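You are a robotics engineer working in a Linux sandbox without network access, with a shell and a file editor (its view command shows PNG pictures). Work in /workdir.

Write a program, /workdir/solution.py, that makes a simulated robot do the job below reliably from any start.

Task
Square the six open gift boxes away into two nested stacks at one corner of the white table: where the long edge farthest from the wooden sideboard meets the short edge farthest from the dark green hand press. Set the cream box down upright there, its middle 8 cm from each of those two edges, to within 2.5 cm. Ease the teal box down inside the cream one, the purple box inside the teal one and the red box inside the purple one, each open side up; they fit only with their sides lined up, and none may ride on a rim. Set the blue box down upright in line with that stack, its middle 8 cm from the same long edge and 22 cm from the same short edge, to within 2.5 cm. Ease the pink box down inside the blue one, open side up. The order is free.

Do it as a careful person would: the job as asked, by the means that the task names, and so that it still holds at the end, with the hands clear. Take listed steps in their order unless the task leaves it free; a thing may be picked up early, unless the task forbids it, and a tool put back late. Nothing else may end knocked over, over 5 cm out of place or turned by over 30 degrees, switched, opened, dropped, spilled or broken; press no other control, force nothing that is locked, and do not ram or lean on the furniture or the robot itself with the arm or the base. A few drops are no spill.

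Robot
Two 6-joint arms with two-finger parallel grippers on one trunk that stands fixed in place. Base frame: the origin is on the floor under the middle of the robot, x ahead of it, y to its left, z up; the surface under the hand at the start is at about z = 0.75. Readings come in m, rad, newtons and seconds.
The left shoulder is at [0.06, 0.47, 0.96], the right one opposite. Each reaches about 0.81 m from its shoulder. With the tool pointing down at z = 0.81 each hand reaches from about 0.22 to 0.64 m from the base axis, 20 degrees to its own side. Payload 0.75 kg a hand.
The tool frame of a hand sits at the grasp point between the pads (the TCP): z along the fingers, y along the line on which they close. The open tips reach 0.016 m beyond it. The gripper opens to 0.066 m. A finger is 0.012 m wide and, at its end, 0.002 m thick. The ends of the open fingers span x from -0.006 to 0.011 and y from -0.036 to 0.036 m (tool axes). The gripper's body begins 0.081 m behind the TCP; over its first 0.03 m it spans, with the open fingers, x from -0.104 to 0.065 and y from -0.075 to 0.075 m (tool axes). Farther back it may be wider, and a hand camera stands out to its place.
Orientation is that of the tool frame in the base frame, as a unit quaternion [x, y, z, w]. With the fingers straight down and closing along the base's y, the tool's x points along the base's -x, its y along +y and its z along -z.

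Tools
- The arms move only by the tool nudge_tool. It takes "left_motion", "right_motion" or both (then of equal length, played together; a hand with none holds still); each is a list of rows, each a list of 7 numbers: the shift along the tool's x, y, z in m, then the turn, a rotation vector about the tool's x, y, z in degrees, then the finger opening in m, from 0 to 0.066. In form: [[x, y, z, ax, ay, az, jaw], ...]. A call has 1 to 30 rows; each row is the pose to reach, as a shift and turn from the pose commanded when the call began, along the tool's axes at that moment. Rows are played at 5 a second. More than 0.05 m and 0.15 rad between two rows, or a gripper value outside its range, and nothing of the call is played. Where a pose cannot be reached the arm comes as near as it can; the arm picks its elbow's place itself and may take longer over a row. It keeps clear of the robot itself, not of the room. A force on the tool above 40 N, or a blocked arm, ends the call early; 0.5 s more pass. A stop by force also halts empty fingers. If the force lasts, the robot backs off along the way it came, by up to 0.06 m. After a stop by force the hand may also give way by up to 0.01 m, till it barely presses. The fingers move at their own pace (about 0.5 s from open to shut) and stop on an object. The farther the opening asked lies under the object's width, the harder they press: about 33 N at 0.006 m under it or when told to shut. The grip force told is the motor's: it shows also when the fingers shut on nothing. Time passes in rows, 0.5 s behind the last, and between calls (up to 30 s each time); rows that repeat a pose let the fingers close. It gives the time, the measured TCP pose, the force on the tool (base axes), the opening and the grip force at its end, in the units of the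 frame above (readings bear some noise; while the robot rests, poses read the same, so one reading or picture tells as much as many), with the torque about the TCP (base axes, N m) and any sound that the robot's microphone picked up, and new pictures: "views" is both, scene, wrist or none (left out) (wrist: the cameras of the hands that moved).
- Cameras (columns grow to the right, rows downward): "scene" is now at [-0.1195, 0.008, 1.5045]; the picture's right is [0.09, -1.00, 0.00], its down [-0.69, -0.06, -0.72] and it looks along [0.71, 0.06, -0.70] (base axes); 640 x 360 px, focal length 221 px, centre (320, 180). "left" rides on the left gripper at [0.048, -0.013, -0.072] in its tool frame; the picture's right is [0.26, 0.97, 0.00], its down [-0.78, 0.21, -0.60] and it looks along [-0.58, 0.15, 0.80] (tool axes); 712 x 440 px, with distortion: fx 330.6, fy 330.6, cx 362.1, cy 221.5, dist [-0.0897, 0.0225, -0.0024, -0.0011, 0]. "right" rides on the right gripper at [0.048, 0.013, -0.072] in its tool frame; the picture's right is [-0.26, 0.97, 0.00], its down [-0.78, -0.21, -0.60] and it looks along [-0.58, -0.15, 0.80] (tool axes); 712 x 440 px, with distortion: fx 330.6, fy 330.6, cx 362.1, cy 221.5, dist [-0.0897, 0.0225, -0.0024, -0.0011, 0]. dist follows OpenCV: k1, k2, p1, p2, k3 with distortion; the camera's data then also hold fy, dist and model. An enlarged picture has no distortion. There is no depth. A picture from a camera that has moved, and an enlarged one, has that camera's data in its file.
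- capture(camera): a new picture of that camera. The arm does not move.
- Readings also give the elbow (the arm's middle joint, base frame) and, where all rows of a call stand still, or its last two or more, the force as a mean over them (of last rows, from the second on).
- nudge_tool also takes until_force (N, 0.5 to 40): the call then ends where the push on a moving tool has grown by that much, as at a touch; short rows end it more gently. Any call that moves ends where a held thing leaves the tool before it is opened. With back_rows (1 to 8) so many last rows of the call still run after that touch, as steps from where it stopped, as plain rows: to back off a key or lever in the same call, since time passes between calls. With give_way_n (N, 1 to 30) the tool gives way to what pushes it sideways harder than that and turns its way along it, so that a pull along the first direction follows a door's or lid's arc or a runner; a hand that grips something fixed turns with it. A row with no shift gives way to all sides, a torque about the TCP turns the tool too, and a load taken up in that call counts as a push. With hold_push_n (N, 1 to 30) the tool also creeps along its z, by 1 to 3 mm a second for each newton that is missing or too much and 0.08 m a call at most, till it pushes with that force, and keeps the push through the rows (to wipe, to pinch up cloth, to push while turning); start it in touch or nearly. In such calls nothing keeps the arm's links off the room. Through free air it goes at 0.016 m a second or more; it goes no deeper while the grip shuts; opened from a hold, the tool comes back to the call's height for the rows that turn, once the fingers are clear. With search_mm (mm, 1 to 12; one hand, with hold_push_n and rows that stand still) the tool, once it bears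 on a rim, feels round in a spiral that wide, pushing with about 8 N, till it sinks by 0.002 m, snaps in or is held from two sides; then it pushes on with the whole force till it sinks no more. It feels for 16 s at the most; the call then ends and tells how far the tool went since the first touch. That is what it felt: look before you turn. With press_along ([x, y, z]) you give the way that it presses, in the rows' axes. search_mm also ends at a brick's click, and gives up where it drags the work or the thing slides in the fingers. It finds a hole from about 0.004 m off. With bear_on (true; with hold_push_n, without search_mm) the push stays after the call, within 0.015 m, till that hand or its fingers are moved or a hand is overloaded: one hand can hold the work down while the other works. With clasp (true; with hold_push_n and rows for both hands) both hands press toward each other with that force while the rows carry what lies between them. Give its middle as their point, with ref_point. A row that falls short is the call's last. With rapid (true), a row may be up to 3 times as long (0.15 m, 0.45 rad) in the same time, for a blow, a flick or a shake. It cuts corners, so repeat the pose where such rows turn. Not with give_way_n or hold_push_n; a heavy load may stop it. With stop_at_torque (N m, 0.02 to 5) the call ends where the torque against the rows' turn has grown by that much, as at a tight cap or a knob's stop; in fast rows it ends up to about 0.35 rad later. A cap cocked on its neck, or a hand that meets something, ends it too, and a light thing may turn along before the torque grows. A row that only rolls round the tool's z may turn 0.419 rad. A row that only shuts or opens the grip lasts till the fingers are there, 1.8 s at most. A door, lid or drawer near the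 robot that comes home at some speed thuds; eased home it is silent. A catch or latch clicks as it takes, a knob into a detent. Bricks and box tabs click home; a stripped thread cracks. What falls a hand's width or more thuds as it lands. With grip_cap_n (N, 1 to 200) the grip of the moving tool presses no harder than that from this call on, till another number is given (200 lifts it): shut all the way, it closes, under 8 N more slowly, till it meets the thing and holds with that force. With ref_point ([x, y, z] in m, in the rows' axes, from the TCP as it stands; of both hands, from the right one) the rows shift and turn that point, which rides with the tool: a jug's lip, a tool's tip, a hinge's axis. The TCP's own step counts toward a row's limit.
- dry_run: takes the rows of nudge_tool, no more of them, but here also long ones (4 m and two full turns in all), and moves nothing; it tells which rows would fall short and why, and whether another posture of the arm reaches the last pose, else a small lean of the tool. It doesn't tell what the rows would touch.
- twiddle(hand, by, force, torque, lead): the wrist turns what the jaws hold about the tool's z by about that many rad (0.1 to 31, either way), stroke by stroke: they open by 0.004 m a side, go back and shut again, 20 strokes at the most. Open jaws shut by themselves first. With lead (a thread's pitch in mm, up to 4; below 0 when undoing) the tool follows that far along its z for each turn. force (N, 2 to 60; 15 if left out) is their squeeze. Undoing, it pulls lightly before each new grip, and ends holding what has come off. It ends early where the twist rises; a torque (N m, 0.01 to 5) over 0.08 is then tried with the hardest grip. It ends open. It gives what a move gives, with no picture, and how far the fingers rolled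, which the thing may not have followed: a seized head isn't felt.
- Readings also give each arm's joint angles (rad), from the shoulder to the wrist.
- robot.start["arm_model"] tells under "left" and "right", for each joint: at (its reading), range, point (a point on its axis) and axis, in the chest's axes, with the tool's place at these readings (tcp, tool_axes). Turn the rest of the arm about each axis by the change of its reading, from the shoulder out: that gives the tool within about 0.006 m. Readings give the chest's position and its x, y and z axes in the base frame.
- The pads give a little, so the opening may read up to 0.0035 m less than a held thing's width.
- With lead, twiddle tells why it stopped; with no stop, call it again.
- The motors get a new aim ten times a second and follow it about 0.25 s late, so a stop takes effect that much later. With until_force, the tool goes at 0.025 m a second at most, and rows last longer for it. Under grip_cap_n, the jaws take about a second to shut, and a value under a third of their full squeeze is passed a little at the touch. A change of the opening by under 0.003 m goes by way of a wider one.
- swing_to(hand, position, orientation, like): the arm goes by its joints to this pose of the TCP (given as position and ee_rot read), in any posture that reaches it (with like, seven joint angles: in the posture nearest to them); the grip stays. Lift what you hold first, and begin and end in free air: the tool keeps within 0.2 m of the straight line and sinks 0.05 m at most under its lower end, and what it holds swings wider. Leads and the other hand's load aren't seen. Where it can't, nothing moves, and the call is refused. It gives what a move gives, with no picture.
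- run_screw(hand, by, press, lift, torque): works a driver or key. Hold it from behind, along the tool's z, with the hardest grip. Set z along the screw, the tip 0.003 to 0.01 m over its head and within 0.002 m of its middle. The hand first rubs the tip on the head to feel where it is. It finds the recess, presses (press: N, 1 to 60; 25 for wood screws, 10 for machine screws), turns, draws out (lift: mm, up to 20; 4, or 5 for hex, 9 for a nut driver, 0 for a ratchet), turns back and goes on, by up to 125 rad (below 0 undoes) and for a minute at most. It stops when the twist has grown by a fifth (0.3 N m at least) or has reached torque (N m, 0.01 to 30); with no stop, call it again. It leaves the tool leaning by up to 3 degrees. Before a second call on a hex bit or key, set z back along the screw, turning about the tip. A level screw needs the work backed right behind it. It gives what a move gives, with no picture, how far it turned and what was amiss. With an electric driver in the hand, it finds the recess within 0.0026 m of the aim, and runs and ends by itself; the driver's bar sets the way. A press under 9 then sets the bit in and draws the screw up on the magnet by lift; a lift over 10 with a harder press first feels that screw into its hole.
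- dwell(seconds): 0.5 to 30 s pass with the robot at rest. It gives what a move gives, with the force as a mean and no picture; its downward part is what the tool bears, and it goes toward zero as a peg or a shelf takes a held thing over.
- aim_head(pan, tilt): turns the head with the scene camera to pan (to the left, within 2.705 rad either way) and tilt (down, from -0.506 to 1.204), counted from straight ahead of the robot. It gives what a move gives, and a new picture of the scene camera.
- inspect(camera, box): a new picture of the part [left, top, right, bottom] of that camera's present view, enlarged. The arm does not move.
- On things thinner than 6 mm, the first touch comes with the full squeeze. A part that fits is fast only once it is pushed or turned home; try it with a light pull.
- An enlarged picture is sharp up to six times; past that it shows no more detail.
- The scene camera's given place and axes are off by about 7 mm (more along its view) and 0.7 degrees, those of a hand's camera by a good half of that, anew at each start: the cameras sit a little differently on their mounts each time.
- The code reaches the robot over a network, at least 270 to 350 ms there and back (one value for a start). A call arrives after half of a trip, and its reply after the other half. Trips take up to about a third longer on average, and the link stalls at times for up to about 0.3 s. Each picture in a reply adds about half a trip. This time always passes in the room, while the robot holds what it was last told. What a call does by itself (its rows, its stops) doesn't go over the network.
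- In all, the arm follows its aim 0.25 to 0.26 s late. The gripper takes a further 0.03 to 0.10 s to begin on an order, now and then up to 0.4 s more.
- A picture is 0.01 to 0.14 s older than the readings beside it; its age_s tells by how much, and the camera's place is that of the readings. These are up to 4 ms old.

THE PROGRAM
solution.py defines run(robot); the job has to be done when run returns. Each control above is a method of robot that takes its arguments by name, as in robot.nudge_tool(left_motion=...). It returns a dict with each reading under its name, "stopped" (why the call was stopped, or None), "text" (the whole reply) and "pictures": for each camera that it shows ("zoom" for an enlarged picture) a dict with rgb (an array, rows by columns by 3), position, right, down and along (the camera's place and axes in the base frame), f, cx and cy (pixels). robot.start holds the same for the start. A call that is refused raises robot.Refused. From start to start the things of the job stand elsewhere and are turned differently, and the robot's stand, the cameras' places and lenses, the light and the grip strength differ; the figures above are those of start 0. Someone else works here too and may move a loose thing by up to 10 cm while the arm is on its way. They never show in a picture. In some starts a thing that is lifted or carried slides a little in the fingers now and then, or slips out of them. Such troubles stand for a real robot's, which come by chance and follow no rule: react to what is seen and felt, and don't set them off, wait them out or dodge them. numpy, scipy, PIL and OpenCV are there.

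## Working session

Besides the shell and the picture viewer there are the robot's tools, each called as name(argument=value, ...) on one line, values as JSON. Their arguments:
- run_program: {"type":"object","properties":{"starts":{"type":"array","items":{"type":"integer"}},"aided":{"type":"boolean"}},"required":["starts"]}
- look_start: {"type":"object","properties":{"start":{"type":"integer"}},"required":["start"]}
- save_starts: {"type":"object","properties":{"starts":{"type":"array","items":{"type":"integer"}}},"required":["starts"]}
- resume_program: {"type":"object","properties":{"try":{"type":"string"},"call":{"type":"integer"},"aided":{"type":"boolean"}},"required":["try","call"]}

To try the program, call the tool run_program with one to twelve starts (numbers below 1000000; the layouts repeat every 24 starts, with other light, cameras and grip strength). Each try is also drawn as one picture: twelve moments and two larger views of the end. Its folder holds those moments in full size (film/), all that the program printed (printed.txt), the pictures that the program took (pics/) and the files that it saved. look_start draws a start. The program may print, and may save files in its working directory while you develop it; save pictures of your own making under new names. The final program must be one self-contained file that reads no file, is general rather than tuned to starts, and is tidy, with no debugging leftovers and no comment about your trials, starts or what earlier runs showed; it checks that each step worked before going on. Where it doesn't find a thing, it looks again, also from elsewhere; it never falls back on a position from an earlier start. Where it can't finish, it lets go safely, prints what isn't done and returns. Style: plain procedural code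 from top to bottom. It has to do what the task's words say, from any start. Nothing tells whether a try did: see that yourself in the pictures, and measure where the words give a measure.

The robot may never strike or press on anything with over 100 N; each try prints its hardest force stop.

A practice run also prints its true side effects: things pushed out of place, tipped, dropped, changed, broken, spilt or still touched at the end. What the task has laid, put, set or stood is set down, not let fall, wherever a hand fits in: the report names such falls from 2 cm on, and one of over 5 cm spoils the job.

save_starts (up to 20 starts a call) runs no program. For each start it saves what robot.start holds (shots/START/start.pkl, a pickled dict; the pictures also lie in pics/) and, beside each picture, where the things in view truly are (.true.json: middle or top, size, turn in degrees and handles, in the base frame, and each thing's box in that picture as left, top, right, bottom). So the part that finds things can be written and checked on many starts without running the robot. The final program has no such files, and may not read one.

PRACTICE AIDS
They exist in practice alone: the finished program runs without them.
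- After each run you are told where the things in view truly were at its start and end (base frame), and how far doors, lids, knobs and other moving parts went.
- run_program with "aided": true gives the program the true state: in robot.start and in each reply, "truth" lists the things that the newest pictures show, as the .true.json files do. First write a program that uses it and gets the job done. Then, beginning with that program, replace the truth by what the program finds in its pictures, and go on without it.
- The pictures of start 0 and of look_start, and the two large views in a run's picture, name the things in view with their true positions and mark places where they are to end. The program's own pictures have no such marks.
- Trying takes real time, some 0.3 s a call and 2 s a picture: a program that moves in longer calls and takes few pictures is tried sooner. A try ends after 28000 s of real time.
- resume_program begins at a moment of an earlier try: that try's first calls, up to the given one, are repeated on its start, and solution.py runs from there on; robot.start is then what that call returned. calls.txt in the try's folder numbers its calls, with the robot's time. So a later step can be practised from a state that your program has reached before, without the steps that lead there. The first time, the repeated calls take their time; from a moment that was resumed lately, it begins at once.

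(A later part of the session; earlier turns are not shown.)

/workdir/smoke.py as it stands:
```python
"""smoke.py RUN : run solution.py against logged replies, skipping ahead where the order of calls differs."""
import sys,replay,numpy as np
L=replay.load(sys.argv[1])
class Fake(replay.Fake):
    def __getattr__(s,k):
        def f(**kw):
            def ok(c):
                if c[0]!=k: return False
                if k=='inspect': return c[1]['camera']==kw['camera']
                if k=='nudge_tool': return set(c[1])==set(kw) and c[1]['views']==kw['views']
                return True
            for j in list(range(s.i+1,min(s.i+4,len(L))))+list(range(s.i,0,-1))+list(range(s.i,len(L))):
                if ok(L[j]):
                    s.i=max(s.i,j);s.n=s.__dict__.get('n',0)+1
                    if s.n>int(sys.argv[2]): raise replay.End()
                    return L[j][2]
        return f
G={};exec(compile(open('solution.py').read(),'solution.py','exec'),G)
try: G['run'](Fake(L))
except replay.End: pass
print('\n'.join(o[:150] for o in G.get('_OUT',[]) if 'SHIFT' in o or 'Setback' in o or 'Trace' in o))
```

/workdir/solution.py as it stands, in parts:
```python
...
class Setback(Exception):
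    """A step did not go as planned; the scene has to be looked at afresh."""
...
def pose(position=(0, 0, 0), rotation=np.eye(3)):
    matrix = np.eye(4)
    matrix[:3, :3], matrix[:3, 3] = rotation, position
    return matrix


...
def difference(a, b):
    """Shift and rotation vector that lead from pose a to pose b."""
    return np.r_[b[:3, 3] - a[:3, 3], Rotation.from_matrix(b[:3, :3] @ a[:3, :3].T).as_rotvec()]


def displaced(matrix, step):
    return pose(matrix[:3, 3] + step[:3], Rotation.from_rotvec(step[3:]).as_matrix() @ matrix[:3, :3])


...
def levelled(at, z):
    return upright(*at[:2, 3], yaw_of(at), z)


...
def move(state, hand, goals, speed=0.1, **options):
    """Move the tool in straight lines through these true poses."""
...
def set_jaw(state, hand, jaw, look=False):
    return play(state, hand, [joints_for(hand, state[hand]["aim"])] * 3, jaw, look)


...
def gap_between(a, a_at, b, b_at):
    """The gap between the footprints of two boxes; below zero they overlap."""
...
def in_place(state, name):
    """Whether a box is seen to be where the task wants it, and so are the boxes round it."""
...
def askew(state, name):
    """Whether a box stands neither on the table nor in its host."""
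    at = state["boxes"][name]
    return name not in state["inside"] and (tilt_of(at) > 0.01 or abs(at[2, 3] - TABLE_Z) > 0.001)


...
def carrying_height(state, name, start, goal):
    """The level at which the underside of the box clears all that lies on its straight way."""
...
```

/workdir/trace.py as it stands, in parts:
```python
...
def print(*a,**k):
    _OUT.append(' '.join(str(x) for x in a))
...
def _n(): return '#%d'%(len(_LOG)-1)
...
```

run_program(starts=[22,23,24,27,30,46,37,49], aided=true)

```text
start 22: the program ran to its end; ended at 462 s after 237 calls; force stops 0; side effects: none; picture: runs/017_start22/film.png
truly, at the start (base frame, m): large gift box middle [0.364, 0.1, 0.771], turned 82.0 degrees; table front strip top [0.41, -0.65, 0.75], turned -90.0 degrees; wide gift box middle [0.505, 0.237, 0.773], turned -1.0 degrees; spare box top [0.364, 0.1, 0.754], turned 82.0 degrees; tall gift box middle [0.525, 0.106, 0.778], turned -83.0 degrees; stock box top [0.505, 0.237, 0.754], turned -1.0 degrees; small gift box middle [0.342, -0.051, 0.768], turned 155.0 degrees; medium gift box middle [0.742, 0.249, 0.773], turned -95.0 degrees; small gift box middle [0.523, -0.011, 0.768], turned -167.0 degrees; resin pendant middle [0.613, -0.026, 0.752], turned -110.0 degrees; resin pendant middle [0.613, -0.096, 0.752], turned -60.0 degrees; resin pendant middle [0.623, -0.061, 0.752], turned -85.0 degrees; metal bangle middle [0.625, -0.19, 0.753], turned -90.0 degrees; uv lamp start key middle [0.73, 0.07, 0.829], slid to -0.0 (shut 0.0, open 0.002)
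truly, at the end (base frame, m): large gift box middle [0.355, 0.251, 0.771], turned 90.0 degrees; table front strip top [0.41, -0.65, 0.75], turned -90.0 degrees; wide gift box middle [0.357, 0.249, 0.777], turned 0.0 degrees; spare box top [0.355, 0.251, 0.754], turned 90.0 degrees; tall gift box middle [0.357, 0.247, 0.786], turned -90.0 degrees; stock box top [0.357, 0.249, 0.758], turned 0.0 degrees; small gift box middle [0.356, 0.247, 0.78], turned -180.0 degrees; stock box top [0.357, 0.247, 0.762], turned -90.0 degrees; medium gift box middle [0.362, 0.107, 0.773], turned -91.0 degrees; small gift box middle [0.362, 0.106, 0.772], turned 179.0 degrees; stock box top [0.362, 0.107, 0.754], turned -91.0 degrees; stray pony bead middle [0.585, -0.25, 0.752], turned -90.0 degrees; white triangle scoop middle [0.6, -0.477, 0.77], turned 116.0 degrees; finger ring middle [0.633, -0.31, 0.76], turned -90.0 degrees; finger ring middle [0.634, -0.341, 0.76], turned -50.0 degrees; ring dish middle [0.635, -0.325, 0.762], turned -90.0 degrees
truly, parts that move: uv lamp start key slides from 0 (shut) to 2 (open) mm: -0 at the start, -0 to -0 on the way, -0 at the end; uv lamp tray slides from 0 (shut) to 95 (open) mm: 0 at the start, 0 to 0 on the way, 0 at the end
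[] setbacks 0 calls 238 pics 164 cpu 72

start 23: the program ran to its end; ended at 499 s after 248 calls; force stops 0; side effects: none; picture: runs/017_start23/film.png
truly, at the start (base frame, m): large gift box middle [0.297, 0.076, 0.771], turned 133.0 degrees; table front strip top [0.36, -0.65, 0.75], turned -90.0 degrees; wide gift box middle [0.463, 0.237, 0.773], turned 161.0 degrees; spare box top [0.297, 0.076, 0.754], turned 133.0 degrees; tall gift box middle [0.449, 0.092, 0.778], turned -84.0 degrees; stock box top [0.463, 0.237, 0.754], turned 161.0 degrees; small gift box middle [0.415, -0.124, 0.768], turned 70.0 degrees; stock box top [0.449, 0.092, 0.754], turned -84.0 degrees; medium gift box middle [0.643, 0.257, 0.773], turned -84.0 degrees; small gift box middle [0.45, -0.02, 0.768], turned -90.0 degrees; stock box top [0.643, 0.257, 0.754], turned -84.0 degrees; resin pendant middle [0.563, -0.026, 0.752], turned -110.0 degrees; resin pendant middle [0.563, -0.095, 0.752], turned -60.0 degrees; resin pendant middle [0.573, -0.061, 0.752], turned -85.0 degrees; metal bangle middle [0.575, -0.19, 0.753], turned -90.0 degrees; uv lamp start key middle [0.68, 0.07, 0.829], slid to -0.0 (shut 0.0, open 0.002)
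truly, at the end (base frame, m): large gift box middle [0.305, 0.252, 0.771], turned 90.0 degrees; table front strip top [0.36, -0.65, 0.75], turned -90.0 degrees; wide gift box middle [0.307, 0.251, 0.777], turned 180.0 degrees; spare box top [0.305, 0.252, 0.754], turned 90.0 degrees; tall gift box middle [0.309, 0.251, 0.786], turned -90.0 degrees; stock box top [0.307, 0.251, 0.758], turned 180.0 degrees; small gift box middle [0.309, 0.251, 0.78], turned 90.0 degrees; stock box top [0.309, 0.251, 0.762], turned -90.0 degrees; medium gift box middle [0.312, 0.108, 0.773], turned -90.0 degrees; small gift box middle [0.312, 0.108, 0.772], turned -90.0 degrees; stock box top [0.312, 0.108, 0.754], turned -90.0 degrees; stray pony bead middle [0.535, -0.25, 0.752], turned -90.0 degrees; finger ring middle [0.583, -0.31, 0.76], turned -90.0 degrees; finger ring middle [0.584, -0.341, 0.76], turned -50.0 degrees; ring dish middle [0.585, -0.325, 0.762], turned -90.0 degrees; white triangle scoop middle [0.55, -0.477, 0.77], turned 116.0 degrees
truly, parts that move: uv lamp start key slides from 0 (shut) to 2 (open) mm: -0 at the start, -0 to -0 on the way, -0 at the end; uv lamp tray slides from 0 (shut) to 95 (open) mm: 0 at the start, 0 to 0 on the way, 0 at the end
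['Setback: the red box is not where it was'] setbacks 1 calls 249 pics 175 cpu 77

start 24: the program ran to its end; ended at 489 s after 235 calls; force stops 0; side effects: none; picture: runs/017_start24/film.png
truly, at the start (base frame, m): large gift box middle [0.428, 0.02, 0.771], turned 0.0 degrees; table front strip top [0.46, -0.75, 0.75], turned -90.0 degrees; wide gift box middle [0.55, 0.15, 0.773], turned -90.0 degrees; spare box top [0.428, 0.02, 0.754], turned 0.0 degrees; tall gift box middle [0.577, 0.027, 0.778], turned -68.0 degrees; stock box top [0.55, 0.15, 0.754], turned -90.0 degrees; small gift box middle [0.405, -0.147, 0.768], turned 137.0 degrees; medium gift box middle [0.686, 0.177, 0.773], turned 98.0 degrees; small gift box middle [0.538, -0.112, 0.768], turned -9.0 degrees; resin pendant middle [0.663, -0.126, 0.752], turned -110.0 degrees; resin pendant middle [0.663, -0.196, 0.752], turned -60.0 degrees; resin pendant middle [0.673, -0.161, 0.752], turned -85.0 degrees
truly, at the end (base frame, m): large gift box middle [0.407, 0.154, 0.771], turned 1.0 degrees; table front strip top [0.46, -0.75, 0.75], turned -90.0 degrees; wide gift box middle [0.409, 0.152, 0.777], turned -89.0 degrees; spare box top [0.407, 0.154, 0.754], turned 1.0 degrees; tall gift box middle [0.411, 0.153, 0.786], turned -89.0 degrees; stock box top [0.409, 0.152, 0.758], turned -89.0 degrees; small gift box middle [0.411, 0.153, 0.78], turned 91.0 degrees; stock box top [0.411, 0.153, 0.762], turned -89.0 degrees; medium gift box middle [0.41, 0.011, 0.773], turned 90.0 degrees; small gift box middle [0.409, 0.012, 0.772], turned 0.0 degrees; stock box top [0.41, 0.011, 0.754], turned 90.0 degrees; stray pony bead middle [0.635, -0.35, 0.752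], turned -90.0 degrees
truly, parts that move: uv lamp start key slides from 0 (shut) to 2 (open) mm: -0 at the start, -0 to -0 on the way, -0 at the end; uv lamp tray slides from 0 (shut) to 95 (open) mm: 0 at the start, 0 to 0 on the way, 0 at the end; cleaner start key slides from 0 (shut) to 2 (open) mm: -0 at the start, -0 to -0 on the way, -0 at the end
['Setback: the teal box is not where it was'] setbacks 1 calls 236 pics 164 cpu 82

start 27: the program ran to its end; ended at 501 s after 246 calls; force stops 0; side effects: none; picture: runs/017_start27/film.png
truly, at the start (base frame, m): large gift box middle [0.371, -0.006, 0.771], turned -120.0 degrees; table front strip top [0.41, -0.75, 0.75], turned -90.0 degrees; wide gift box middle [0.5, 0.15, 0.773], turned -90.0 degrees; spare box top [0.371, -0.006, 0.754], turned -120.0 degrees; tall gift box middle [0.51, 0.01, 0.778], turned -90.0 degrees; stock box top [0.5, 0.15, 0.754], turned -90.0 degrees; small gift box middle [0.388, -0.17, 0.768], turned 76.0 degrees; medium gift box middle [0.627, 0.072, 0.773], turned -159.0 degrees; small gift box middle [0.511, -0.128, 0.768], turned -161.0 degrees; stock box top [0.627, 0.072, 0.754], turned -159.0 degrees; resin pendant middle [0.613, -0.126, 0.752], turned -110.0 degrees; resin pendant middle [0.613, -0.196, 0.752], turned -60.0 degrees; resin pendant middle [0.623, -0.161, 0.752], turned -85.0 degrees; metal bangle middle [0.625, -0.29, 0.753], turned -90.0 degrees; uv lamp start key middle [0.73, -0.03, 0.829], slid to -0.0 (shut 0.0, open 0.002); uv lamp tray middle [0.738, 0.01, 0.768], slid to 0.0 (shut 0.0, open 0.095)
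truly, at the end (base frame, m): large gift box middle [0.355, 0.148, 0.771], turned -89.0 degrees; table front strip top [0.41, -0.75, 0.75], turned -90.0 degrees; wide gift box middle [0.357, 0.148, 0.777], turned -89.0 degrees; spare box top [0.355, 0.148, 0.754], turned -89.0 degrees; tall gift box middle [0.359, 0.148, 0.786], turned -89.0 degrees; stock box top [0.357, 0.148, 0.758], turned -89.0 degrees; small gift box middle [0.359, 0.146, 0.78], turned 92.0 degrees; stock box top [0.359, 0.148, 0.762], turned -89.0 degrees; medium gift box middle [0.359, 0.008, 0.773], turned -90.0 degrees; small gift box middle [0.359, 0.008, 0.772], turned -180.0 degrees; stock box top [0.359, 0.008, 0.754], turned -90.0 degrees; stray pony bead middle [0.585, -0.35, 0.752], turned -90.0 degrees; metal bangle middle [0.625, -0.29, 0.753], turned -90.0 degrees; resin pendant middle [0.613, -0.196, 0.752], turned -60.0 degrees; resin pendant middle [0.623, -0.161, 0.752], turned -85.0 degrees; ring dish middle [0.635, -0.425, 0.762], turned -90.0 degrees
truly, parts that move: uv lamp start key slides from 0 (shut) to 2 (open) mm: -0 at the start, -0 to -0 on the way, -0 at the end; uv lamp tray slides from 0 (shut) to 95 (open) mm: 0 at the start, 0 to 0 on the way, 0 at the end; cleaner start key slides from 0 (shut) to 2 (open) mm: -0 at the start, -0 to -0 on the way, -0 at the end
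[] setbacks 0 calls 247 pics 173 cpu 81

start 30: the program ran to its end; ended at 459 s after 225 calls; force stops 0; side effects: none; picture: runs/017_start30/film.png
truly, at the start (base frame, m): large gift box middle [0.341, 0.11, 0.771], turned -90.0 degrees; wide gift box middle [0.498, 0.238, 0.773], turned -179.0 degrees; spare box top [0.341, 0.11, 0.754], turned -90.0 degrees; tall gift box middle [0.502, 0.088, 0.778], turned 88.0 degrees; stock box top [0.498, 0.238, 0.754], turned -179.0 degrees; small gift box middle [0.402, -0.112, 0.768], turned -173.0 degrees; stock box top [0.502, 0.088, 0.754], turned 88.0 degrees; medium gift box middle [0.629, 0.143, 0.773], turned -102.0 degrees; small gift box middle [0.523, -0.06, 0.768], turned -40.0 degrees; stock box top [0.629, 0.143, 0.754], turned -102.0 degrees; resin pendant middle [0.613, -0.076, 0.752], turned -110.0 degrees; resin pendant middle [0.613, -0.145, 0.752], turned -60.0 degrees; resin pendant middle [0.623, -0.111, 0.752], turned -85.0 degrees; metal bangle middle [0.625, -0.24, 0.753], turned -90.0 degrees; uv lamp start key middle [0.73, 0.02, 0.829], slid to -0.0 (shut 0.0, open 0.002)
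truly, at the end (base frame, m): large gift box middle [0.355, 0.202, 0.771], turned -91.0 degrees; table front strip top [0.41, -0.7, 0.75], turned -90.0 degrees; wide gift box middle [0.357, 0.201, 0.777], turned 179.0 degrees; spare box top [0.355, 0.202, 0.754], turned -91.0 degrees; tall gift box middle [0.359, 0.2, 0.786], turned 90.0 degrees; stock box top [0.357, 0.201, 0.758], turned 179.0 degrees; small gift box middle [0.358, 0.199, 0.78], turned 180.0 degrees; stock box top [0.359, 0.2, 0.762], turned 90.0 degrees; medium gift box middle [0.358, 0.062, 0.773], turned -90.0 degrees; small gift box middle [0.358, 0.061, 0.772], turned 0.0 degrees; stock box top [0.358, 0.062, 0.754], turned -90.0 degrees; stray pony bead middle [0.585, -0.3, 0.752], turned -90.0 degrees; metal bangle middle [0.625, -0.24, 0.753], turned -90.0 degrees; finger ring middle [0.633, -0.36, 0.76], turned -90.0 degrees; ring dish middle [0.635, -0.375, 0.762], turned -90.0 degrees; resin pendant middle [0.613, -0.145, 0.752], turned -60.0 degrees
truly, parts that move: uv lamp start key slides from 0 (shut) to 2 (open) mm: -0 at the start, -0 to -0 on the way, -0 at the end; uv lamp tray slides from 0 (shut) to 95 (open) mm: 0 at the start, 0 to 0 on the way, 0 at the end
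[] setbacks 0 calls 226 pics 155 cpu 69

start 46: the program ran to its end; ended at 453 s after 214 calls; force stops 0; side effects: none; picture: runs/017_start46/film.png
truly, at the start (base frame, m): large gift box middle [0.364, 0.1, 0.771], turned 82.0 degrees; table front strip top [0.41, -0.65, 0.75], turned -90.0 degrees; wide gift box middle [0.505, 0.237, 0.773], turned -1.0 degrees; spare box top [0.364, 0.1, 0.754], turned 82.0 degrees; tall gift box middle [0.525, 0.106, 0.778], turned -83.0 degrees; stock box top [0.505, 0.237, 0.754], turned -1.0 degrees; small gift box middle [0.342, -0.051, 0.768], turned 155.0 degrees; stock box top [0.525, 0.106, 0.754], turned -83.0 degrees; medium gift box middle [0.742, 0.249, 0.773], turned -95.0 degrees; small gift box middle [0.523, -0.011, 0.768], turned -167.0 degrees; resin pendant middle [0.613, -0.026, 0.752], turned -110.0 degrees; resin pendant middle [0.613, -0.096, 0.752], turned -60.0 degrees; resin pendant middle [0.623, -0.061, 0.752], turned -85.0 degrees
truly, at the end (base frame, m): large gift box middle [0.358, 0.248, 0.771], turned 90.0 degrees; table front strip top [0.41, -0.65, 0.75], turned -90.0 degrees; wide gift box middle [0.359, 0.248, 0.777], turned 0.0 degrees; spare box top [0.358, 0.248, 0.754], turned 90.0 degrees; tall gift box middle [0.36, 0.246, 0.786], turned -90.0 degrees; stock box top [0.359, 0.248, 0.758], turned 0.0 degrees; small gift box middle [0.359, 0.244, 0.78], turned 180.0 degrees; stock box top [0.36, 0.246, 0.762], turned -90.0 degrees; medium gift box middle [0.36, 0.104, 0.773], turned -90.0 degrees; small gift box middle [0.361, 0.102, 0.772], turned -180.0 degrees; stock box top [0.36, 0.104, 0.754], turned -90.0 degrees; stray pony bead middle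 [0.585, -0.25, 0.752], turned -90.0 degrees; white triangle scoop middle [0.6, -0.477, 0.77], turned 116.0 degrees; finger ring middle [0.633, -0.31, 0.76], turned -90.0 degrees; finger ring middle [0.634, -0.341, 0.76], turned -50.0 degrees; ring dish middle [0.635, -0.325, 0.762], turned -90.0 degrees
truly, parts that move: uv lamp start key slides from 0 (shut) to 2 (open) mm: -0 at the start, -0 to -0 on the way, -0 at the end; uv lamp tray slides from 0 (shut) to 95 (open) mm: 0 at the start, 0 to 0 on the way, 0 at the end
[] setbacks 0 calls 215 pics 149 cpu 70

start 37: the program ran to its end; ended at 460 s after 227 calls; force stops 0; side effects: none; picture: runs/017_start37/film.png
truly, at the start (base frame, m): large gift box middle [0.354, -0.093, 0.771], turned -9.0 degrees; table front strip top [0.41, -0.75, 0.75], turned -90.0 degrees; wide gift box middle [0.492, 0.126, 0.773], turned -91.0 degrees; spare box top [0.354, -0.093, 0.754], turned -9.0 degrees; tall gift box middle [0.525, -0.007, 0.778], turned 1.0 degrees; stock box top [0.492, 0.126, 0.754], turned -91.0 degrees; small gift box middle [0.374, -0.233, 0.768], turned 63.0 degrees; medium gift box middle [0.616, 0.12, 0.773], turned -163.0 degrees; small gift box middle [0.509, -0.165, 0.768], turned 47.0 degrees; stock box top [0.616, 0.12, 0.754], turned -163.0 degrees; resin pendant middle [0.613, -0.196, 0.752], turned -60.0 degrees; resin pendant middle [0.613, -0.126, 0.752], turned -110.0 degrees; resin pendant middle [0.623, -0.161, 0.752], turned -85.0 degrees; uv lamp start key middle [0.73, -0.03, 0.829], slid to -0.0 (shut 0.0, open 0.002)
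truly, at the end (base frame, m): large gift box middle [0.356, 0.149, 0.771], turned 1.0 degrees; table front strip top [0.41, -0.75, 0.75], turned -90.0 degrees; wide gift box middle [0.356, 0.149, 0.777], turned -90.0 degrees; spare box top [0.356, 0.149, 0.754], turned 1.0 degrees; tall gift box middle [0.358, 0.148, 0.786], turned 0.0 degrees; stock box top [0.356, 0.149, 0.758], turned -90.0 degrees; small gift box middle [0.358, 0.147, 0.78], turned 90.0 degrees; stock box top [0.358, 0.148, 0.762], turned 0.0 degrees; medium gift box middle [0.361, 0.008, 0.773], turned -180.0 degrees; small gift box middle [0.361, 0.009, 0.772], turned 90.0 degrees; stock box top [0.361, 0.008, 0.754], turned -180.0 degrees; stray pony bead middle [0.585, -0.35, 0.752], turned -90.0 degrees; metal bangle middle [0.625, -0.29, 0.753], turned -90.0 degrees; resin pendant middle [0.613, -0.196, 0.752], turned -60.0 degrees; resin pendant middle [0.623, -0.161, 0.752], turned -85.0 degrees; ring dish middle [0.635, -0.425, 0.762], turned -90.0 degrees
truly, parts that move: uv lamp start key slides from 0 (shut) to 2 (open) mm: -0 at the start, -0 to -0 on the way, -0 at the end; uv lamp tray slides from 0 (shut) to 95 (open) mm: 0 at the start, 0 to 0 on the way, 0 at the end
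['Setback: the cream box is not where it was'] setbacks 1 calls 228 pics 158 cpu 67

start 49: the program ran to its end; ended at 502 s after 253 calls; force stops 0; side effects: none; picture: runs/017_start49/film.png
truly, at the start (base frame, m): large gift box middle [0.36, -0.03, 0.771], turned -90.0 degrees; table front strip top [0.41, -0.75, 0.75], turned -90.0 degrees; wide gift box middle [0.495, 0.172, 0.773], turned 152.0 degrees; spare box top [0.36, -0.03, 0.754], turned -90.0 degrees; tall gift box middle [0.533, -0.001, 0.778], turned -167.0 degrees; stock box top [0.495, 0.172, 0.754], turned 152.0 degrees; small gift box middle [0.324, -0.242, 0.768], turned 39.0 degrees; medium gift box middle [0.634, 0.174, 0.773], turned 174.0 degrees; small gift box middle [0.52, -0.137, 0.768], turned 120.0 degrees; stock box top [0.634, 0.174, 0.754], turned 174.0 degrees; resin pendant middle [0.613, -0.196, 0.752], turned -60.0 degrees; resin pendant middle [0.613, -0.126, 0.752], turned -110.0 degrees; resin pendant middle [0.623, -0.161, 0.752], turned -85.0 degrees; metal bangle middle [0.625, -0.29, 0.753], turned -90.0 degrees; finger ring middle [0.633, -0.41, 0.76], turned -90.0 degrees; uv lamp start key middle [0.73, -0.03, 0.829], slid to -0.0 (shut 0.0, open 0.002)
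truly, at the end (base frame, m): large gift box middle [0.358, 0.147, 0.771], turned -90.0 degrees; table front strip top [0.41, -0.75, 0.75], turned -90.0 degrees; wide gift box middle [0.358, 0.146, 0.777], turned -180.0 degrees; spare box top [0.358, 0.147, 0.754], turned -90.0 degrees; tall gift box middle [0.36, 0.144, 0.786], turned -180.0 degrees; stock box top [0.358, 0.146, 0.758], turned -180.0 degrees; small gift box middle [0.36, 0.143, 0.78], turned 0.0 degrees; stock box top [0.36, 0.144, 0.762], turned -180.0 degrees; medium gift box middle [0.361, 0.009, 0.773], turned 180.0 degrees; small gift box middle [0.362, 0.009, 0.772], turned 180.0 degrees; stock box top [0.361, 0.009, 0.754], turned 180.0 degrees; stray pony bead middle [0.585, -0.35, 0.752], turned -90.0 degrees; metal bangle middle [0.625, -0.29, 0.753], turned -90.0 degrees; resin pendant middle [0.613, -0.196, 0.752], turned -60.0 degrees; resin pendant middle [0.623, -0.161, 0.752], turned -85.0 degrees; ring dish middle [0.635, -0.425, 0.762], turned -90.0 degrees
truly, parts that move: uv lamp start key slides from 0 (shut) to 2 (open) mm: -0 at the start, -0 to -0 on the way, -0 at the end; uv lamp tray slides from 0 (shut) to 95 (open) mm: 0 at the start, 0 to 0 on the way, 0 at the end
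[] setbacks 0 calls 254 pics 175 cpu 73
```

```bash
cd /workdir && cat > hook.py <<'EOF'

# ======== forced troubles (development only)
_H={'n':0}
_carry=carry
def carry(state,hand,name,goal):
    _H['n']+=1
    if _H['n'] in _H['drops']:
        start=state['boxes'][name];level=carrying_height(state,name,start,goal);f=_H['rng'].uniform(0.2,1.0)
        g=state[hand]['grip'];mid=displaced(start,f*difference(start,goal))
        if not askew(state,name):
            move(state,hand,[levelled(start,level)@g],speed=0.06);move(state,hand,[levelled(mid,level)@g],speed=0.12)
            jaw=state[hand]['jaw'];w=state['readings'][hand+'_width']
            set_jaw(state,hand,w+0.005 if jaw==0 else w-0.012);set_jaw(state,hand,jaw)
            print(_n(),'Setback FORCED drop of',name,'at',mid[:2,3]*1e3,'level %.0f'%(level*1e3-750),'w %.1f'%(state['readings'][hand+'_width']*1e3))
            raise Setback('forced')
    return _carry(state,hand,name,goal)
_next=next_box
def next_box(state,setbacks):
    if 'true corner' in _H and (in_place(state,'cream') or _H['tries']>2):
        state['corner']=_H.pop('true corner')
    elif 'true corner' in _H: _H['tries']+=1
    if _H.get('stack') and _H['stack'] in state['inside']:
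        c=state['corner'];_H['true corner']=c;_H['tries']=0
        for d in ((0.08,0,0),(0.06,-0.06,0),(0,-0.08,0),(0.04,0,0)):
            t=c@pose(d)@pose((0.08,-0.08,0))
            if all(gap_between('cream',t,n,a)>0.012 for n,a in state['boxes'].items() if n not in state['inside'] and n!='cream'): break
        state['corner']=c@pose(d)
        print(_n(),'Setback FORCED stack move after',_H.pop('stack'),d)
    return _next(state,setbacks)
_look_over=look_over
def look_over(state):
    if _H.get('lookouts'): state['lookout']=int(_H['rng'].integers(3))
    return _look_over(state)
_run2=run
def run(robot):
    rng=_H['rng']=np.random.default_rng(int(abs(robot.start['left_position'][0]*1e4+robot.start['right_position'][2]*1e7)))
    _H['drops']=[]
    if rng.uniform()<0.3: _H['stack']=str(rng.choice(['teal','purple','red']));_H['lookouts']=True
    else: _H['drops']=list(rng.choice(np.arange(1,9),2,replace=False))
    _run2(robot)
EOF
cat > build.sh <<'EOF'
#!/bin/bash
cd /workdir
cat src/*.py > solution.py
if [ "$1" != final ]; then cat trace.py >> solution.py; fi
if [ "$1" == hook ]; then cat hook.py >> solution.py; fi
python3 -c "import ast;ast.parse(open('/workdir/solution.py').read())" && wc -l solution.py
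EOF
./build.sh hook; OMP_NUM_THREADS=1 python3 smoke.py 017_start22 100;  OMP_NUM_THREADS=1 python3 smoke.py 017_start30 100
```

```text
1475 solution.py
[] setbacks 0 calls 101 pics 74 cpu 25
#8 SHIFT cream -> [366.6 248.2] left cost 0.0 lean 0 q [ 1.   0.6  1.7 -0.   0.9 -0.8] [ 0.7  0.3  2.1 -0.   0.7 -0.9] mount [-4.4  1.1  0.9] {-1: 1, 
#33 SHIFT teal -> cream left cost 0.0 lean 0 q [ 0.5  0.6  1.6 -0.   1.  -1.1] [ 0.7  0.3  2.1 -0.   0.7 -0.8] mount [-4.4  1.1  0.9] {-1: 1, 1: 1}
#67 SHIFT purple -> teal left cost 1.3 lean 16 q [ 0.7  0.8  1.2 -0.2  0.9 -2.2] [ 0.6  0.2  2.3 -0.4  0.5 -2.2] mount [-4.4  1.1  0.9] {-1: 1, 1: 1}
['Setback: forced', 'Setback: the left wrist cannot turn that far'] setbacks 2 calls 101 pics 40 cpu 46
#8 SHIFT cream -> [362. 210.] left cost 0.0 lean 0 q [0.8 0.7 1.5 0.  1.  2.4] [ 0.6  0.6  1.7 -0.   0.9  2.2] mount [-1.6 -2.6  0.7] {1: 1}
#18 Setback FORCED drop of cream at [358.1 186.7] level 33 w 65.9
Setback: forced
#47 SHIFT teal -> cream left cost 0.0 lean 0 q [ 0.5  0.6  1.6  0.   0.9 -1. ] [ 0.8  0.3  2.  -0.   0.8 -0.8] mount [-3.  -1.2  3. ] {1: 1, -1: 1}
Setback: the left wrist cannot turn that far
#100 SHIFT teal -> cream left cost 0.0 lean 0 q [ 0.6  0.8  1.3 -0.   1.1  0.6] [ 0.8  0.5  1.7 -0.   0.9  0.8] mount [-3.  -1.2  3. ] {1: 1, -1: 1}
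```

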